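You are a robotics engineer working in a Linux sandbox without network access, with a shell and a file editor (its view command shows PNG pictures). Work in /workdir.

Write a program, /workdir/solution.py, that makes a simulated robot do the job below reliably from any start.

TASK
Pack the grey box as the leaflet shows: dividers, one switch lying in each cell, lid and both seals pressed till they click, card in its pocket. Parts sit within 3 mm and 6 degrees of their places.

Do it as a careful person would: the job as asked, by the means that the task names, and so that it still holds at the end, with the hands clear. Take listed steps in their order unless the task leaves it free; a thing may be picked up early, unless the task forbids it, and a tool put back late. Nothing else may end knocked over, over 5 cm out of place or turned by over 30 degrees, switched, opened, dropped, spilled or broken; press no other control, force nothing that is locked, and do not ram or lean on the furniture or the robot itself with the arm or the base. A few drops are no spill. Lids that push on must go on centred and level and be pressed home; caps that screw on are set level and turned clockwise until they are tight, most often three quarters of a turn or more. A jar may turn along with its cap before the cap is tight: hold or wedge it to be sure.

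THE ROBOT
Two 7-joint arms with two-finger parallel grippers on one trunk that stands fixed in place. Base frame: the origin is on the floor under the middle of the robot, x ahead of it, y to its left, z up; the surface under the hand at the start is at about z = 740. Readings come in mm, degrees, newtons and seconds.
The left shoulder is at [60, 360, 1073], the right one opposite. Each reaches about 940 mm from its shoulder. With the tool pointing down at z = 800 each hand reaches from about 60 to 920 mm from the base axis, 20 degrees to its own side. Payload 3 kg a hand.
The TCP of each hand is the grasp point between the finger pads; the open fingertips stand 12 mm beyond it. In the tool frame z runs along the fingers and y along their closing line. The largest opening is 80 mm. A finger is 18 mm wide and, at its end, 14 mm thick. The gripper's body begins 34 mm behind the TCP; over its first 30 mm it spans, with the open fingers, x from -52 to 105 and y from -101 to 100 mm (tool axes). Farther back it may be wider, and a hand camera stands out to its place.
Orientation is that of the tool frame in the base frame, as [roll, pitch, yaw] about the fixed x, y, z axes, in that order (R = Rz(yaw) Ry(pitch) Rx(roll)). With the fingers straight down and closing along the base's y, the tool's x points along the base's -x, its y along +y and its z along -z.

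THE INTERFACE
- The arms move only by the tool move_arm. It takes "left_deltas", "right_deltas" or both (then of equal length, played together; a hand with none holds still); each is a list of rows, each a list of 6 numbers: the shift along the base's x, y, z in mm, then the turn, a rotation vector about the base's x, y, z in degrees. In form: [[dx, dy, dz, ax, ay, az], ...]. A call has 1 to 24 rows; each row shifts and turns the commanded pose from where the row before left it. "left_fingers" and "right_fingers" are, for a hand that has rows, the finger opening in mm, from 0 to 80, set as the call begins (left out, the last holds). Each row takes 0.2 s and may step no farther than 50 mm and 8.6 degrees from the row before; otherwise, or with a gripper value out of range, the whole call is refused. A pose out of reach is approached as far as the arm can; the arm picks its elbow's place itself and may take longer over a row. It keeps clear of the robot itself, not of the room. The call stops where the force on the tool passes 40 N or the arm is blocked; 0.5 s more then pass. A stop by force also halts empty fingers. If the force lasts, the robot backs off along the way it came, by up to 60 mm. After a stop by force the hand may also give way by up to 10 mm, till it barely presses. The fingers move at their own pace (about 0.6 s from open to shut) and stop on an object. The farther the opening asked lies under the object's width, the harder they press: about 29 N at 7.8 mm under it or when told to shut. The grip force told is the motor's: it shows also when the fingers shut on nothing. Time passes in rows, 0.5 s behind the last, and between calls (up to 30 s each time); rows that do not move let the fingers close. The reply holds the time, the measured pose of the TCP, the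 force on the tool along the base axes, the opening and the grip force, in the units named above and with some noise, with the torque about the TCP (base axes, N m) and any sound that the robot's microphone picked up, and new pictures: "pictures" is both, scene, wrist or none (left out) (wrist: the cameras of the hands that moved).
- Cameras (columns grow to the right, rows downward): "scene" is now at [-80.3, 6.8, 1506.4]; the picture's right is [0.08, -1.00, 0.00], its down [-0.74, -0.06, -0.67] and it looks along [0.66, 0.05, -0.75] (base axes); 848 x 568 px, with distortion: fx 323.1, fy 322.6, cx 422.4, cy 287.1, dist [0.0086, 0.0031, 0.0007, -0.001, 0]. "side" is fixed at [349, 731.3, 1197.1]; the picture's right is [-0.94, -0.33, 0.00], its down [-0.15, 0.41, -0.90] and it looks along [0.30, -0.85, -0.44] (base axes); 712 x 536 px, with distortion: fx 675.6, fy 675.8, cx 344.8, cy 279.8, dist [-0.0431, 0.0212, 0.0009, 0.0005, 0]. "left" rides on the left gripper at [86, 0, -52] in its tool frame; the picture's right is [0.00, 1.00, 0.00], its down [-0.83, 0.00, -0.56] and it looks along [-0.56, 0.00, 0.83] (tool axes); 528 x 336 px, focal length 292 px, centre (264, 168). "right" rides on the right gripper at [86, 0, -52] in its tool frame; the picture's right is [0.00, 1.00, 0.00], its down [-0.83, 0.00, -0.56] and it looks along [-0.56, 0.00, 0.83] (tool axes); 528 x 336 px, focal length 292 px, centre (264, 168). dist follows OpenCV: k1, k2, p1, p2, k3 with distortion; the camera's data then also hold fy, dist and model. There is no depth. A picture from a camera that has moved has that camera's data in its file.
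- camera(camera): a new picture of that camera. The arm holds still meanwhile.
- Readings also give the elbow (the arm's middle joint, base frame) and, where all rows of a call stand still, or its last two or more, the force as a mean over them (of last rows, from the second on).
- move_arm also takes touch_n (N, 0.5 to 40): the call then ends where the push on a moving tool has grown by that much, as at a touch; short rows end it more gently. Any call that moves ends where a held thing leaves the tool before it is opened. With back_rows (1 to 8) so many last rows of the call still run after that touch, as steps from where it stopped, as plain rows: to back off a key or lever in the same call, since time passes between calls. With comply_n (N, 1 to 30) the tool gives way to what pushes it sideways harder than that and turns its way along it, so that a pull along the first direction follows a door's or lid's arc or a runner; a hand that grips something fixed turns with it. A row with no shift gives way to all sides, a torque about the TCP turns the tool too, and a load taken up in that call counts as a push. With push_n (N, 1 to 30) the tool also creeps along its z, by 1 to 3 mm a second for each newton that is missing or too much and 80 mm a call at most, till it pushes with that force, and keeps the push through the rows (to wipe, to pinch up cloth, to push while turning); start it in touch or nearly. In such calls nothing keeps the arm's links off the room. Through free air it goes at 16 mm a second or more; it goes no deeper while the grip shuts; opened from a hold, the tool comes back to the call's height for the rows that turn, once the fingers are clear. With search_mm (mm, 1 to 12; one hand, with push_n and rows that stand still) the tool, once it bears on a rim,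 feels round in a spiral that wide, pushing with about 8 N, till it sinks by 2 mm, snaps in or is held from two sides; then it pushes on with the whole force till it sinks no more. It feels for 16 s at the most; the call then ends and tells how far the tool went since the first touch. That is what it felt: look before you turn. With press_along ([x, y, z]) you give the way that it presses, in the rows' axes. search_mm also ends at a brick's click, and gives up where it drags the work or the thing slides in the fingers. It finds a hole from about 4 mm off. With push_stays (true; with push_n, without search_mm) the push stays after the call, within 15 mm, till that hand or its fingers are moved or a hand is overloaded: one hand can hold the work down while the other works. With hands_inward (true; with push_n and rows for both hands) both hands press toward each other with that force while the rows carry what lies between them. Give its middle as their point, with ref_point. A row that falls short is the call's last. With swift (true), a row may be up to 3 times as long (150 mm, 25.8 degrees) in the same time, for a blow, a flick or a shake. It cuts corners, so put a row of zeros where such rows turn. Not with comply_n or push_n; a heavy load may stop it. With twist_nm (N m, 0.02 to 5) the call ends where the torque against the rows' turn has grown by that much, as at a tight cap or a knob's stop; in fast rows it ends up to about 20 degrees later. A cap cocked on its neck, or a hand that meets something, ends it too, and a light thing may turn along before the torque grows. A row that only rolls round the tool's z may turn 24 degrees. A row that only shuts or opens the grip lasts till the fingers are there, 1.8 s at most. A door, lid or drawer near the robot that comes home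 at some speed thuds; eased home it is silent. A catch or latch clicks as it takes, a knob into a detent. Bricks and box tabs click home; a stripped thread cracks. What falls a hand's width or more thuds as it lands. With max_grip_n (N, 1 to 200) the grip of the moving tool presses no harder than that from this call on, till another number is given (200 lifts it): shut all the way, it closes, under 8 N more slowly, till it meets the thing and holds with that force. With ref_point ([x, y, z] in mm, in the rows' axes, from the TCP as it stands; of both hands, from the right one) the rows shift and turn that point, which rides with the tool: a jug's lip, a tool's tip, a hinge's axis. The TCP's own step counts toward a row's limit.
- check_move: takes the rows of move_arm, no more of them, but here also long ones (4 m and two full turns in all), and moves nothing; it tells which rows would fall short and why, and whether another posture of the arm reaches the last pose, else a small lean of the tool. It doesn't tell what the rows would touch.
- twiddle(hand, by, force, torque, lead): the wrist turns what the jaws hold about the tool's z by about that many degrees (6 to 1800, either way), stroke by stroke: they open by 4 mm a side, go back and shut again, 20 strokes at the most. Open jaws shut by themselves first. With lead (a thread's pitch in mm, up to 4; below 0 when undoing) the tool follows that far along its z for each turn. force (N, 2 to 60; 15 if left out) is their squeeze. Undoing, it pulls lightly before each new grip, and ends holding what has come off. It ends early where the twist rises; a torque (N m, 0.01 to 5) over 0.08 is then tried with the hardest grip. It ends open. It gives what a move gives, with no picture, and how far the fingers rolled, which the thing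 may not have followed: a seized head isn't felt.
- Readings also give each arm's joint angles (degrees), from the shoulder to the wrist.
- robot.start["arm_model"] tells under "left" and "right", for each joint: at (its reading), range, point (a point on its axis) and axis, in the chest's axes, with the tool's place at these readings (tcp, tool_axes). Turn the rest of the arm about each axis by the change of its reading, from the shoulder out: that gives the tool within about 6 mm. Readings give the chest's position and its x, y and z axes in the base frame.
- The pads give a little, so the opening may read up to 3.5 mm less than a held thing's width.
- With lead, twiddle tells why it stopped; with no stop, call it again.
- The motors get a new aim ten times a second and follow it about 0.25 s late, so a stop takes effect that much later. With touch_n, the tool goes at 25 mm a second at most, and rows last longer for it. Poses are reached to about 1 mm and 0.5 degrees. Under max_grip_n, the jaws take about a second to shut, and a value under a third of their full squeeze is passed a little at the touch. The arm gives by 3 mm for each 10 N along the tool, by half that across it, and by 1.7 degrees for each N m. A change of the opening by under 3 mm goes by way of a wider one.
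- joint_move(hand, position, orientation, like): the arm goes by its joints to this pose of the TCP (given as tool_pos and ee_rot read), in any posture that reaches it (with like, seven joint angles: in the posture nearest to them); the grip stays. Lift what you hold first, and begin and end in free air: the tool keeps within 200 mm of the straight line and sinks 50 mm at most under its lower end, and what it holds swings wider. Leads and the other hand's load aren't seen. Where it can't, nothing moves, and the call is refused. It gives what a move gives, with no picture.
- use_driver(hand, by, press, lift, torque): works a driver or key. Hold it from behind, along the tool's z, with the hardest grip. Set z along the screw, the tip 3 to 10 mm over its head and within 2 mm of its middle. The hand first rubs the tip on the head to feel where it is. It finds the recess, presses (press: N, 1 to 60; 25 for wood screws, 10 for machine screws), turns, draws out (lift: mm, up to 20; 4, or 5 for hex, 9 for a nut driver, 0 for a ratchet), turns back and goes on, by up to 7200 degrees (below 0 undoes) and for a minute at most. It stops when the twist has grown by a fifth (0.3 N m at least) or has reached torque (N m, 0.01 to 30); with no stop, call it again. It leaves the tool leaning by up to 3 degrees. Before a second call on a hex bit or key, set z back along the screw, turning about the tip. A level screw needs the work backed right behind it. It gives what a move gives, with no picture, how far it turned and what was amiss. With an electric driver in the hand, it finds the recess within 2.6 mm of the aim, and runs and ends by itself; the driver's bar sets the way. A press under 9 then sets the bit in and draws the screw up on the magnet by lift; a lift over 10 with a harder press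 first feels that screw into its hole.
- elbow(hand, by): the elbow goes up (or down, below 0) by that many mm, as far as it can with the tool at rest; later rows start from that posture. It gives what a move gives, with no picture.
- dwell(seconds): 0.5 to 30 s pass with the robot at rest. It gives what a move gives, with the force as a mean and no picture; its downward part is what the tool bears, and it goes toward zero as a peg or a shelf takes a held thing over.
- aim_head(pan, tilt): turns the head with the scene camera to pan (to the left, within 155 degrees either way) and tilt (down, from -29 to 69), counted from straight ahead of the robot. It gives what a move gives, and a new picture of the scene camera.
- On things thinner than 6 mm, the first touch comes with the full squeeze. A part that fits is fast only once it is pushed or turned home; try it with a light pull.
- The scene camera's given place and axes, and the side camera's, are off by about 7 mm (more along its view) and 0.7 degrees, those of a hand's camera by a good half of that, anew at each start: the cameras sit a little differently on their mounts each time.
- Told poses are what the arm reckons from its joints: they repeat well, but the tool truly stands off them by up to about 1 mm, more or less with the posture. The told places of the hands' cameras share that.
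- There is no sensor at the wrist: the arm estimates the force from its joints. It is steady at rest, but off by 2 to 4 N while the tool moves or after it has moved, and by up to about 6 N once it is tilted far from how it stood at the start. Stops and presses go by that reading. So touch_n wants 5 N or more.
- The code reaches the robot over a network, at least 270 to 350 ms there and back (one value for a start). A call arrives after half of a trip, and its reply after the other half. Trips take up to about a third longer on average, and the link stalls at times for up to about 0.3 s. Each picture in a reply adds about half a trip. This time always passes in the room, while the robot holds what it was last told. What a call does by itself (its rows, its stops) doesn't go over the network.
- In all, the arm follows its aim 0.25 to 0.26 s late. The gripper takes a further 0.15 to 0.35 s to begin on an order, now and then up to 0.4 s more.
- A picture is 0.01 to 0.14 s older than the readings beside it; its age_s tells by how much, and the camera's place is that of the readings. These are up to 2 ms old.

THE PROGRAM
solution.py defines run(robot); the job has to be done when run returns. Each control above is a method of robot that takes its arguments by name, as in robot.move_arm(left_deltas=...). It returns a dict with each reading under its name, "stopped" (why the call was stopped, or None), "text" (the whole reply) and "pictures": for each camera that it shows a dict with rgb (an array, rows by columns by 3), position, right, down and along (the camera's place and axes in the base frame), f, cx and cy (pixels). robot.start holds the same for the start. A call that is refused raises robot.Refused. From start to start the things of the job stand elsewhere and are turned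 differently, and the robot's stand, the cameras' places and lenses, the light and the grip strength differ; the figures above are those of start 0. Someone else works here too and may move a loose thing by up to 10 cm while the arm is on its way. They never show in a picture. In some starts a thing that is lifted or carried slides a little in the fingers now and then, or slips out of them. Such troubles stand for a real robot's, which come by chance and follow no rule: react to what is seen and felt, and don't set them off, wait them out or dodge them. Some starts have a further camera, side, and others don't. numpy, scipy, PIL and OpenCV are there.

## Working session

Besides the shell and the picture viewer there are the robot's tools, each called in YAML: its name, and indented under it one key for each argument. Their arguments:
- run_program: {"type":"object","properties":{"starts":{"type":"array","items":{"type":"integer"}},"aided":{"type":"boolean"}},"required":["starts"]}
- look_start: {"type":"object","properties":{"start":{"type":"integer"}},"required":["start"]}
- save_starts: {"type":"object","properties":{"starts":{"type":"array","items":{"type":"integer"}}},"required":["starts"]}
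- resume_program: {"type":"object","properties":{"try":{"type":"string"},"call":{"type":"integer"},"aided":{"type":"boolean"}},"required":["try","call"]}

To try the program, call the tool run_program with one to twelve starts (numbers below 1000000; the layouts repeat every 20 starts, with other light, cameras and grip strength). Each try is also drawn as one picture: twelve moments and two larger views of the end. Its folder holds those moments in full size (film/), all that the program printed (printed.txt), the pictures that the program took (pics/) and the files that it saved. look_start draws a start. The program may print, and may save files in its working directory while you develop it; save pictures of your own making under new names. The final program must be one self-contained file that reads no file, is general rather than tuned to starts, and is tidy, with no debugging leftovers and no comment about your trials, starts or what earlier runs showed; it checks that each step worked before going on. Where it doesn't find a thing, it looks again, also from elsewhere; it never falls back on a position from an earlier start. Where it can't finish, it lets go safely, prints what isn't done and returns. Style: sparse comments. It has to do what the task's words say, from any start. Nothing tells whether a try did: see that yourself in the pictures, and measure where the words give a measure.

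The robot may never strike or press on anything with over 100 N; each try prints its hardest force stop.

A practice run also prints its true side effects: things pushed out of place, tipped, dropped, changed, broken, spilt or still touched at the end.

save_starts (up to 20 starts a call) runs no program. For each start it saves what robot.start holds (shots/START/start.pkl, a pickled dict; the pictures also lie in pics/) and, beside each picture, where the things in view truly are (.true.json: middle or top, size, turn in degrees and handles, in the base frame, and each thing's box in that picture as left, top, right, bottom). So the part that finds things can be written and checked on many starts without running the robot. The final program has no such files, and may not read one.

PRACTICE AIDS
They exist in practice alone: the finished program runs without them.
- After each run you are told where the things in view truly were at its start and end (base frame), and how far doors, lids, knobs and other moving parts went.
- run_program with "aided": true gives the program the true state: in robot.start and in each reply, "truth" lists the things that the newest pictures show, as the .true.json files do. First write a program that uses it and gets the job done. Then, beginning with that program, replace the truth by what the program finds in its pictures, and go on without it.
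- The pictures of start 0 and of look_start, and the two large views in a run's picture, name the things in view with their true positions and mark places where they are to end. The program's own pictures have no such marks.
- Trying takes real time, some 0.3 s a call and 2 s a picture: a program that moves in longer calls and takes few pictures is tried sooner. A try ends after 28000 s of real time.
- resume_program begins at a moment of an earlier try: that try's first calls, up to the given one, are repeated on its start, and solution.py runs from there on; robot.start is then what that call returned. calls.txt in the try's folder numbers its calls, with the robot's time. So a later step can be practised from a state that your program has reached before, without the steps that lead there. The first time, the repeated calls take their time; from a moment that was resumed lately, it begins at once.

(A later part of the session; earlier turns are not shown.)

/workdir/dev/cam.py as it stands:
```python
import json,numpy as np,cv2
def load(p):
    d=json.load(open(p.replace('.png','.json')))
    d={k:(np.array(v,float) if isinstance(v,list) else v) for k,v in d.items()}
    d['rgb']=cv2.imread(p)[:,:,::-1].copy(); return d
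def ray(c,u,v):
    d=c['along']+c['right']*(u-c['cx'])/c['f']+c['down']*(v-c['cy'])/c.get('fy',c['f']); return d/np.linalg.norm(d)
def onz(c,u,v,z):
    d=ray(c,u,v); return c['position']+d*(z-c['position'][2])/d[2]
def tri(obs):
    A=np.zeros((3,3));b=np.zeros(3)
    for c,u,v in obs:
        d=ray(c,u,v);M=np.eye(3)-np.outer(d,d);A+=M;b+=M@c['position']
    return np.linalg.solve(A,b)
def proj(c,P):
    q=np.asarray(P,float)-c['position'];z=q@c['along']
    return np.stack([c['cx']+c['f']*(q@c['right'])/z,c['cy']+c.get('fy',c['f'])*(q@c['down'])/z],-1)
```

View /workdir/pics/a.png

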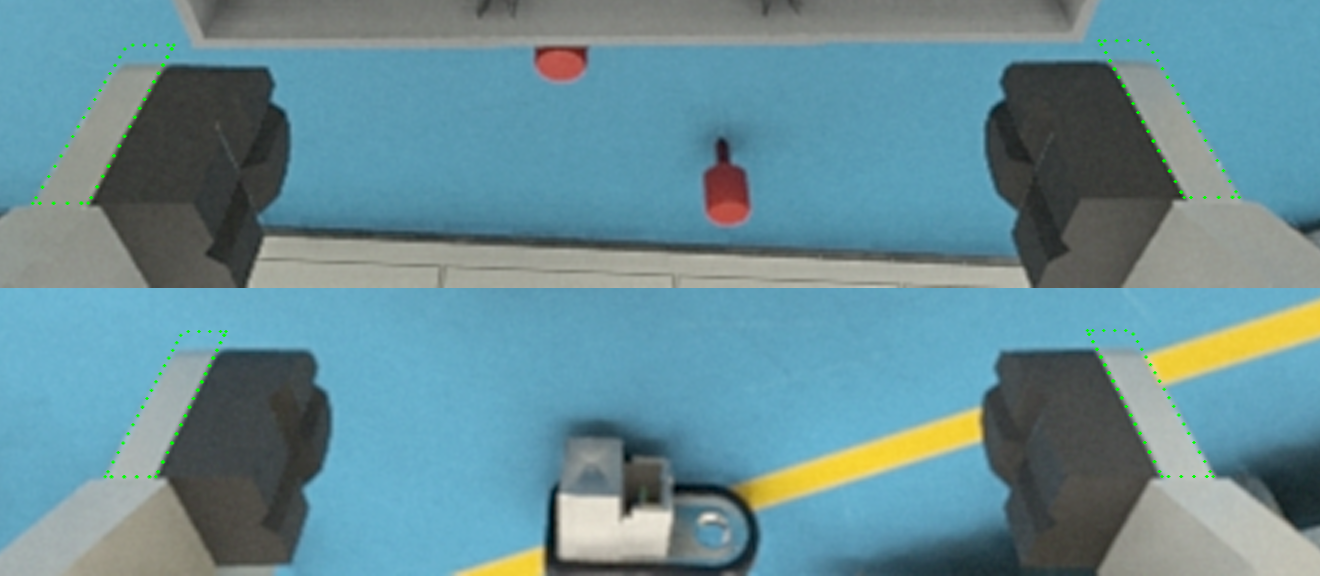

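```bash
cd /workdir && ls -la . src dev runs && cat src/a_geometry.py
```

```text
.:
total 48
drwxr-xr-x  8 agent agent 4096 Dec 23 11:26 .
drwxr-xr-x 22 root  root  4096 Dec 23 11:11 ..
drwxr-xr-x  2 agent agent 4096 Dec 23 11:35 dev
drwxr-xr-x  2 agent agent 4096 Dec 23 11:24 pics
drwxr-xr-x  7 agent agent 4096 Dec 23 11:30 runs
drwxr-xr-x 22 agent agent 4096 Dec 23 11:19 shots
-rw-r--r--  1 agent agent 9430 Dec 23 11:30 solution.py
drwxr-xr-x  2 agent agent 4096 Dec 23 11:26 src
drwxr-xr-x  3 agent agent 4096 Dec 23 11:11 start0

dev:
total 64
drwxr-xr-x 2 agent agent 4096 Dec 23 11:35 .
drwxr-xr-x 8 agent agent 4096 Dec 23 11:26 ..
-rw-r--r-- 1 agent agent 1434 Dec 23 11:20 base0.py
-rw-r--r-- 1 agent agent 1739 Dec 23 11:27 base1.py
-rw-r--r-- 1 agent agent  787 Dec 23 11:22 cam.py
-rw-r--r-- 1 agent agent 2035 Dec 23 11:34 col.py
-rw-r--r-- 1 agent agent 1337 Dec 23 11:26 fitbox.py
-rw-r--r-- 1 agent agent 4761 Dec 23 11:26 geo.py
-rw-r--r-- 1 agent agent 1400 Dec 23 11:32 k1.py
-rw-r--r-- 1 agent agent 1064 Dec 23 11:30 logger.py
-rw-r--r-- 1 agent agent 2368 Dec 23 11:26 m2.py
-rw-r--r-- 1 agent agent 2989 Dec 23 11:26 m3.py
-rw-r--r-- 1 agent agent 1726 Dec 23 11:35 m4.py
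-rw-r--r-- 1 agent agent  855 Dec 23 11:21 mont.py
-rw-r--r-- 1 agent agent  627 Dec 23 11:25 zoom.py

runs:
total 28
drwxr-xr-x 7 agent agent 4096 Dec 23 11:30 .
drwxr-xr-x 8 agent agent 4096 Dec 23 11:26 ..
drwxr-xr-x 3 agent agent 4096 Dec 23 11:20 002_start4
drwxr-xr-x 4 agent agent 4096 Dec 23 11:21 003_start14
drwxr-xr-x 4 agent agent 4096 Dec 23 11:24 004_start14
drwxr-xr-x 4 agent agent 4096 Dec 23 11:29 005_start14
drwxr-xr-x 4 agent agent 4096 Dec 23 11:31 006_start9

src:
total 16
drwxr-xr-x 2 agent agent 4096 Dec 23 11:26 .
drwxr-xr-x 8 agent agent 4096 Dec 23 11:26 ..
-rw-r--r-- 1 agent agent 5557 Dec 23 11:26 a_geometry.py
"""Packs the switch box: dividers, six switches, lid, two seals and the kanban card.

Lengths are in mm, angles in degrees. A pose is a 4 x 4 matrix in the base frame.
"""
import itertools

import cv2
import numpy as np
from scipy.optimize import least_squares
from scipy.spatial import ConvexHull
from scipy.spatial.transform import Rotation


# ---------------------------------------------------------------- poses

def shift(x=0.0, y=0.0, z=0.0):
    pose = np.eye(4)
    pose[:3, 3] = x, y, z
    return pose


def turn(x=0.0, y=0.0, z=0.0):
    pose = np.eye(4)
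    pose[:3, :3] = cv2.Rodrigues(np.radians([x, y, z]))[0]
    return pose


def nudge(six):
    return shift(*six[:3]) @ turn(*six[3:])


def six_of(pose):
    return np.r_[pose[:3, 3], Rotation.from_matrix(pose[:3, :3]).as_rotvec(degrees=True)]


def inv(pose):
    return np.linalg.inv(pose)


def apply(pose, points):
    return np.asarray(points, float) @ pose[:3, :3].T + pose[:3, 3]


def yaw_of(pose):
    return np.degrees(np.arctan2(pose[1, 0], pose[0, 0]))


def tilt_of(pose):
    return np.degrees(np.arccos(np.clip(pose[2, 2], -1, 1)))


def wrap(angle, period=360):
    return (angle + period / 2) % period - period / 2


def norm(vectors):
    return np.linalg.norm(vectors, axis=-1)


def step_between(a, b):
    """The shift and the turn, both in base axes, that take pose a to pose b."""
    return np.r_[b[:3, 3] - a[:3, 3], Rotation.from_matrix(b[:3, :3] @ a[:3, :3].T).as_rotvec(degrees=True)]


def stepped(pose, step):
    moved = turn(*step[3:]) @ pose
    moved[:3, 3] = pose[:3, 3] + step[:3]
    return moved


# ---------------------------------------------------------------- shapes

class Solid:
    """A convex body of one colour, with sample points along its edges."""

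    def __init__(self, corners, paint, spacing=2.5):
        self.corners, self.paint = np.array(corners, float), paint
        hull = ConvexHull(self.corners)
        self.planes = np.unique(hull.equations.round(5) + 0.0, axis=0)
        samples = []
        for face, others in enumerate(hull.neighbors):
            for k, other in enumerate(others):
                first, second = hull.equations[[face, other], :3]
                if other < face or first @ second > 0.9999:
                    continue
                a, b = self.corners[np.delete(hull.simplices[face], k)]
                count = max(1, int(norm(b - a) / spacing))
                samples += [[a + (b - a) * (i + 0.5) / count, (b - a) / norm(b - a), first, second]
                            for i in range(count)]
        self.samples = np.array(samples)


def block(xs, ys, zs, paint, spacing=2.5):
    return Solid(list(itertools.product(xs, ys, zs)), paint, spacing)


def ring(centre, radius, axis, count=20):
    angles = (np.arange(count) + 0.5) * 2 * np.pi / count
    circle = np.c_[np.cos(angles), np.sin(angles)] * radius
    return np.insert(circle, axis, 0, axis=1) + centre


class Shape:
    """A union of solids. Lines are further closed outlines drawn on it, each with the normal of its face."""

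    def __init__(self, solids, lines=()):
        self.solids = solids
        self.corners = np.vstack([s.corners for s in solids])
        self.planes = np.vstack([s.planes for s in solids])
        self.starts = np.cumsum([0] + [len(s.planes) for s in solids[:-1]])
        samples = np.vstack([s.samples for s in solids])
        paints = np.concatenate([[s.paint] * len(s.samples) for s in solids])
        point, _, first, second = samples.transpose(1, 0, 2)
        seam = np.zeros(len(point), bool)
        for a, b in ((first, second), (second, first)):
            onward = b - a * np.sum(a * b, 1, keepdims=True)
            seam |= self.clearance(point + 0.3 * onward / norm(onward)[:, None] - 0.02 * a) < 0
        samples, paints = list(samples[~seam]), list(paints[~seam])
        for outline, normal in lines:
            for a, b in zip(outline, np.roll(outline, 1, 0)):
                samples.append([(a + b) / 2, (b - a) / norm(b - a), normal, normal])
                paints.append('line')
        self.point, self.tangent, self.first, self.second = np.array(samples, float).transpose(1, 0, 2)
        self.paint = np.array(paints)
        self.crease = (np.sum(self.first * self.second, 1) < 0.8) & (self.paint != 'black') | (self.paint == 'line')

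    def clearance(self, points):
        """About how far each point is outside the shape; below zero inside."""
        heights = points @ self.planes[:, :3].T + self.planes[:, 3]
        return np.maximum.reduceat(heights, self.starts, axis=1).min(1)

    def hides(self, points, eye, margin=-0.05):
        """Whether the shape, grown by margin, lies between each point and the eye."""
        near = points @ self.planes[:, :3].T + self.planes[:, 3] - margin
        slope = eye @ self.planes[:, :3].T + self.planes[:, 3] - margin - near
        slope[np.abs(slope) < 1e-9] = 1e-9
        cross = -near / slope
        enter = np.maximum.reduceat(np.where(slope < 0, cross, 0), self.starts, axis=1)
        leave = np.minimum.reduceat(np.where(slope > 0, cross, 1), self.starts, axis=1)
        return (np.maximum(enter, 0) < np.minimum(leave, 1)).any(1)

    def edges_from(self, eye):
        """Indices of the edge samples that show from the eye."""
        sight = eye - self.point
        first, second = np.sum(sight * self.first, 1) > 0, np.sum(sight * self.second, 1) > 0
        index = np.flatnonzero((first != second) | (first & second & self.crease))
        return index[~self.hides(self.point[index], eye)]
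```

```bash
cd /workdir && cat dev/geo.py dev/base1.py dev/logger.py && cat solution.py | head -150
```

```text
import sys; sys.path.insert(0,'/workdir/dev')
exec(open('/workdir/src/a_geometry.py').read())
from cam import load
np.set_printoptions(precision=2,suppress=True,linewidth=200)
class V:
    def __init__(s,p):
        c=load(p) if isinstance(p,str) else p; s.name=p if isinstance(p,str) else ''
        s.told=np.eye(4); U,_,Vt=np.linalg.svd(np.array([c['right'],c['down'],c['along']]).T); s.told[:3,:3]=U@Vt; s.told[:3,3]=c['position']
        s.f=c['f'];s.c=np.array([c['cx']-.5,c['cy']-.5]);s.rgb=c['rgb'];s.cam=s.told.copy();s.k=0
        s.im=cv2.GaussianBlur(cv2.cvtColor(s.rgb.astype(np.float32),cv2.COLOR_RGB2YCrCb),(0,0),0.6)
    def proj(s,P):
        q=(P-s.cam[:3,3])@s.cam[:3,:3]; x=q[...,:2]/q[...,2:]; return x*(1+s.k*np.sum(x*x,-1,keepdims=True))*s.f+s.c
    def samp(s,uv):
        return cv2.remap(s.im,uv[...,0].astype(np.float32),uv[...,1].astype(np.float32),cv2.INTER_CUBIC,borderMode=cv2.BORDER_REPLICATE)
    def match(s,P,T,L,fingers=True):
        uv=s.proj(P);t=s.proj(P+T*0.1)-uv;t/=norm(t)[:,None];n=t[:,::-1]*[1,-1]
        ok=(uv>3).all(1)&(uv<[524,332]).all(1)&(((P-s.cam[:3,3])@s.cam[:3,2])>20)
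        if fingers: ok&=~((uv[:,1]>252)&((uv[:,0]<170)|(uv[:,0]>370)))
        d=np.arange(-L-1,L+1.01,0.5)
        pr=sum(s.samp(uv[:,None]+n[:,None]*d[None,:,None]+t[:,None]*k) for k in (-1,0,1))/3
        g=norm(pr[:,2:]-pr[:,:-2]);d=d[1:-1]
        pk=(g[:,1:-1]>=g[:,2:])&(g[:,1:-1]>g[:,:-2])
        sc=pk*np.minimum(g[:,1:-1],12)*np.exp(-0.5*(d[1:-1]/(L*0.6))**2)
        i=sc.argmax(1)+1;r=np.arange(len(i));a,b,c=g[r,i-1],g[r,i],g[r,i+1]
        off=d[i]+0.5*np.clip(0.5*(a-c)/np.minimum(a-2*b+c,-1e-6),-1,1)
        w=np.clip((b-2)/6,0,1)*ok*(sc.max(1)>0)
        return uv+n*off[:,None],n,w
def weights(make,par):
    """samples as affine combos of corners -> parametric"""
    sh=make(par); C=allc(sh,make,par); W=np.zeros((len(sh.point),len(C)))
    for i,(p,t) in enumerate(zip(sh.point,sh.tangent)):
        al=(C-p)@t; off=norm(C-p-al[:,None]*t); on=off<1e-4
        best=None
        for g in sh.groups:
            idx=np.arange(*g); idx=idx[on[idx]]
            if len(idx)>=2 and al[idx].min()<0<al[idx].max():
                best=idx[al[idx].argmin()],idx[al[idx].argmax()];break
        a,b=best; W[i,a]=al[b]/(al[b]-al[a]);W[i,b]=1-W[i,a]
    return sh,W
class Light:
    def __init__(s,corners,paint,spacing=0): s.corners=np.array(corners,float)
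def raw(build,par):
    global Solid
    S=Solid; globals()['Solid']=Light; build.__globals__['Solid']=Light
    try: sol,lines=build(par)
    finally: globals()['Solid']=S; build.__globals__['Solid']=S
    return [x.corners for x in sol]+[l[0] for l in lines]
def allc(sh,make,par):
    L=raw(make.build,par); e=np.cumsum([0]+[len(x) for x in L]); sh.groups=list(zip(e[:-1],e[1:])); return np.vstack(L)
def maker(build):
    f=lambda par: Shape(*build(par)); f.build=build; return f
def bundle(items,par,free,setviews,Ls=(10,6,4,3,2,2),prior=None,fingers=True,verbose=True):
    """items: (make, posefn(par), views)"""
    par=dict(par); p00=dict(par)
    for L in Ls:
        setviews(par); M=[]
        for make,posef,views in items:
            sh,W=weights(make,par); 
            for v in views:
                T=posef(par,v); idx=sh.edges_from(apply(inv(T),v.cam[:3,3]))
                if len(idx)==0: continue
                q,n,w=v.match(apply(T,sh.point[idx]),sh.tangent[idx]@T[:3,:3].T,L,fingers and not getattr(make,'isfinger',0)); k=w>0
                M.append((make,posef,v,W[idx][k],q[k],n[k],w[k]))
        def res(x,split=False):
            p=dict(par);p.update(zip(free,x));setviews(p);C={m:np.vstack(raw(m.build,p)) for m in set(i[0] for i in items)}
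            r=[w*np.sum((v.proj(apply(pf(p,v),W@C[m]))-q)*n,1) for m,pf,v,W,q,n,w in M]
            if split: return r
            return np.concatenate(r+[[0.3*(p[k]-p00[k])/(prior or {}).get(k,10) for k in free]])
        o=least_squares(res,[par[k] for k in free],loss='cauchy',f_scale=max(0.3,L/5),diff_step=None,max_nfev=15)
        par.update(zip(free,o.x)); r=res(o.x,True)
    setviews(par)
    if verbose:
        print('rms',np.array([np.median(np.abs(x))*1.48 if len(x) else 0 for x in r])); print({k:round(float(par[k]),3) for k in free})
    return par
def draw(v,objs,k=2,crop=None):
    im=cv2.resize(v.rgb[:,:,::-1],None,fx=k,fy=k,interpolation=cv2.INTER_CUBIC)
    im=(255*(im/255.)**0.75).astype(np.uint8)
    for sh,T in objs:
        idx=sh.edges_from(apply(inv(T),v.cam[:3,3]));P=apply(T,sh.point[idx]);P=P[(P-v.cam[:3,3])@v.cam[:3,2]>10]
        for u in (v.proj(P)+.5)*k-.5:
            if abs(u).max()<5000: cv2.circle(im,(int(round(u[0]*4)),int(round(u[1]*4))),4,(0,255,0),-1,cv2.LINE_AA,2)
    if crop: im=im[crop[1]*k:crop[3]*k,crop[0]*k:crop[2]*k]
    return im
import pickle
np.set_printoptions(precision=2, suppress=True, linewidth=200)
DOWN = turn(y=180)
def tool(x, y, z, heading=0): return shift(x, y, z) @ turn(z=heading) @ DOWN
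class Bot:
    def __init__(s, robot):
        s.r = robot; s.last = dict(robot.start)
    def pose(s, h):
        T = shift(*s.last[h + '_tool_pos']); T[:3, :3] = Rotation.from_euler('xyz', s.last[h + '_ee_rot'], degrees=True).as_matrix(); return T
    def go(s, h, T, fingers=None, step=45, tag='', hold=0, **kw):
        d = step_between(s.pose(h), T) if np.ndim(T) == 2 else np.array(T, float)
        n = int(max(1, np.ceil(norm(d[:3]) / step), np.ceil(norm(d[3:]) / 8)))
        rows = [list(d / n)] * n + [[0] * 6] * hold
        if fingers is not None: kw[h + '_fingers'] = fingers
        while rows:
            out = s.r.move_arm(**{h + '_deltas': rows[:24]}, **kw); rows = rows[24:]
            s.last.update(out)
            if out['stopped']: break
        extra = {k: v for k, v in out.items() if k not in s.r.start and k != 'truth'}
        print(tag, h, out[h + '_tool_pos'], 'err', step_between(T, s.pose(h)) if np.ndim(T) == 2 else '', 'F', out[h + '_wrist_force'], 'open', out[h + '_opening'], out[h + '_grip_force'], out['stopped'], extra)
        return out
    def look(s, h, *names):
        o = s.r.camera(camera=h); c = o['pictures'][h]
        C = np.eye(4); C[:3] = np.array([c['right'], c['down'], c['along'], c['position']]).T
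        print('   cam in tool', six_of(inv(s.pose(h)) @ C))
        for t in o.get('truth', []):
            if any(n in t['name'] for n in names) and norm(np.array(t['centre']) - s.pose(h)[:3, 3]) < 130: print('   ', t['name'], t['centre'], t.get('yaw'), t.get('tilt'), t.get('foot_top_z'))
        return o


# ---- development only
import pickle, time, traceback
np.set_printoptions(precision=2, suppress=True, linewidth=220)
LOG = []
class Logged:
    def __init__(self, robot):
        self._r = robot; self.start = robot.start; self.Refused = robot.Refused
        self._keep('start', {}, robot.start)
    def _keep(self, name, kw, out):
        o = dict(out)
        o['pictures'] = {k: {**v, 'rgb': cv2.imencode('.png', v['rgb'])[1]} for k, v in (out.get('pictures') or {}).items()}
        for k, v in (out.get('pictures') or {}).items(): v['call'] = len(LOG)
        LOG.append((name, kw, o))
    def __getattr__(self, name):
        def call(**kw):
            out = getattr(self._r, name)(**kw); self._keep(name, kw, out); return out
        return call
FITS = []
_run = run
def run(robot):
    t = time.process_time()
    try:
        _run(Logged(robot))
    except Exception:
        print(traceback.format_exc())
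    finally:
        pickle.dump((LOG, FITS), open('log.pkl', 'wb'))
        print('cpu %.0f s, calls %d' % (time.process_time() - t, len(LOG)))
"""Packs the switch box: dividers, six switches, lid, two seals and the kanban card.

Lengths are in mm, angles in degrees. A pose is a 4 x 4 matrix in the base frame.
"""
import itertools

import cv2
import numpy as np
from scipy.optimize import least_squares
from scipy.spatial import ConvexHull
from scipy.spatial.transform import Rotation


# ---------------------------------------------------------------- poses

def shift(x=0.0, y=0.0, z=0.0):
    pose = np.eye(4)
    pose[:3, 3] = x, y, z
    return pose


def turn(x=0.0, y=0.0, z=0.0):
    pose = np.eye(4)
    pose[:3, :3] = cv2.Rodrigues(np.radians([x, y, z]))[0]
    return pose


def nudge(six):
    return shift(*six[:3]) @ turn(*six[3:])


def six_of(pose):
    return np.r_[pose[:3, 3], Rotation.from_matrix(pose[:3, :3]).as_rotvec(degrees=True)]


def inv(pose):
    return np.linalg.inv(pose)


def apply(pose, points):
    return np.asarray(points, float) @ pose[:3, :3].T + pose[:3, 3]


def yaw_of(pose):
    return np.degrees(np.arctan2(pose[1, 0], pose[0, 0]))


def tilt_of(pose):
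    return np.degrees(np.arccos(np.clip(pose[2, 2], -1, 1)))


def wrap(angle, period=360):
    return (angle + period / 2) % period - period / 2


def norm(vectors):
    return np.linalg.norm(vectors, axis=-1)


def step_between(a, b):
    """The shift and the turn, both in base axes, that take pose a to pose b."""
    return np.r_[b[:3, 3] - a[:3, 3], Rotation.from_matrix(b[:3, :3] @ a[:3, :3].T).as_rotvec(degrees=True)]


def stepped(pose, step):
    moved = turn(*step[3:]) @ pose
    moved[:3, 3] = pose[:3, 3] + step[:3]
    return moved


# ---------------------------------------------------------------- shapes

class Solid:
    """A convex body of one colour, with sample points along its edges."""

    def __init__(self, corners, paint, spacing=2.5):
        self.corners, self.paint = np.array(corners, float), paint
        hull = ConvexHull(self.corners)
        self.planes = np.unique(hull.equations.round(5) + 0.0, axis=0)
        samples = []
        for face, others in enumerate(hull.neighbors):
            for k, other in enumerate(others):
                first, second = hull.equations[[face, other], :3]
                if other < face or first @ second > 0.9999:
                    continue
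                a, b = self.corners[np.delete(hull.simplices[face], k)]
                count = max(1, int(norm(b - a) / spacing))
                samples += [[a + (b - a) * (i + 0.5) / count, (b - a) / norm(b - a), first, second]
                            for i in range(count)]
        self.samples = np.array(samples)


def block(xs, ys, zs, paint, spacing=2.5):
    return Solid(list(itertools.product(xs, ys, zs)), paint, spacing)


def ring(centre, radius, axis, count=20):
    angles = (np.arange(count) + 0.5) * 2 * np.pi / count
    circle = np.c_[np.cos(angles), np.sin(angles)] * radius
    return np.insert(circle, axis, 0, axis=1) + centre


class Shape:
    """A union of solids. Lines are further closed outlines drawn on it, each with the normal of its face."""

    def __init__(self, solids, lines=()):
        self.solids = solids
        self.corners = np.vstack([s.corners for s in solids])
        self.planes = np.vstack([s.planes for s in solids])
        self.starts = np.cumsum([0] + [len(s.planes) for s in solids[:-1]])
        samples = np.vstack([s.samples for s in solids])
        paints = np.concatenate([[s.paint] * len(s.samples) for s in solids])
        point, _, first, second = samples.transpose(1, 0, 2)
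        seam = np.zeros(len(point), bool)
        for a, b in ((first, second), (second, first)):
            onward = b - a * np.sum(a * b, 1, keepdims=True)
            seam |= self.clearance(point + 0.3 * onward / norm(onward)[:, None] - 0.02 * a) < 0
        samples, paints = list(samples[~seam]), list(paints[~seam])
        for outline, normal in lines:
            for a, b in zip(outline, np.roll(outline, 1, 0)):
                samples.append([(a + b) / 2, (b - a) / norm(b - a), normal, normal])
                paints.append('line')
        self.point, self.tangent, self.first, self.second = np.array(samples, float).transpose(1, 0, 2)
        self.paint = np.array(paints)
        self.crease = (np.sum(self.first * self.second, 1) < 0.8) & (self.paint != 'black') | (self.paint == 'line')

    def clearance(self, points):
        """About how far each point is outside the shape; below zero inside."""
        heights = points @ self.planes[:, :3].T + self.planes[:, 3]
        return np.maximum.reduceat(heights, self.starts, axis=1).min(1)

    def hides(self, points, eye, margin=-0.05):
        """Whether the shape, grown by margin, lies between each point and the eye."""
        near = points @ self.planes[:, :3].T + self.planes[:, 3] - margin
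        slope = eye @ self.planes[:, :3].T + self.planes[:, 3] - margin - near
        slope[np.abs(slope) < 1e-9] = 1e-9
        cross = -near / slope
        enter = np.maximum.reduceat(np.where(slope < 0, cross, 0), self.starts, axis=1)
        leave = np.minimum.reduceat(np.where(slope > 0, cross, 1), self.starts, axis=1)
        return (np.maximum(enter, 0) < np.minimum(leave, 1)).any(1)

    def edges_from(self, eye):
        """Indices of the edge samples that show from the eye."""
        sight = eye - self.point
        first, second = np.sum(sight * self.first, 1) > 0, np.sum(sight * self.second, 1) > 0
        index = np.flatnonzero((first != second) | (first & second & self.crease))
        return index[~self.hides(self.point[index], eye)]
import pickle
np.set_printoptions(precision=2, suppress=True, linewidth=200)
DOWN = turn(y=180)
```

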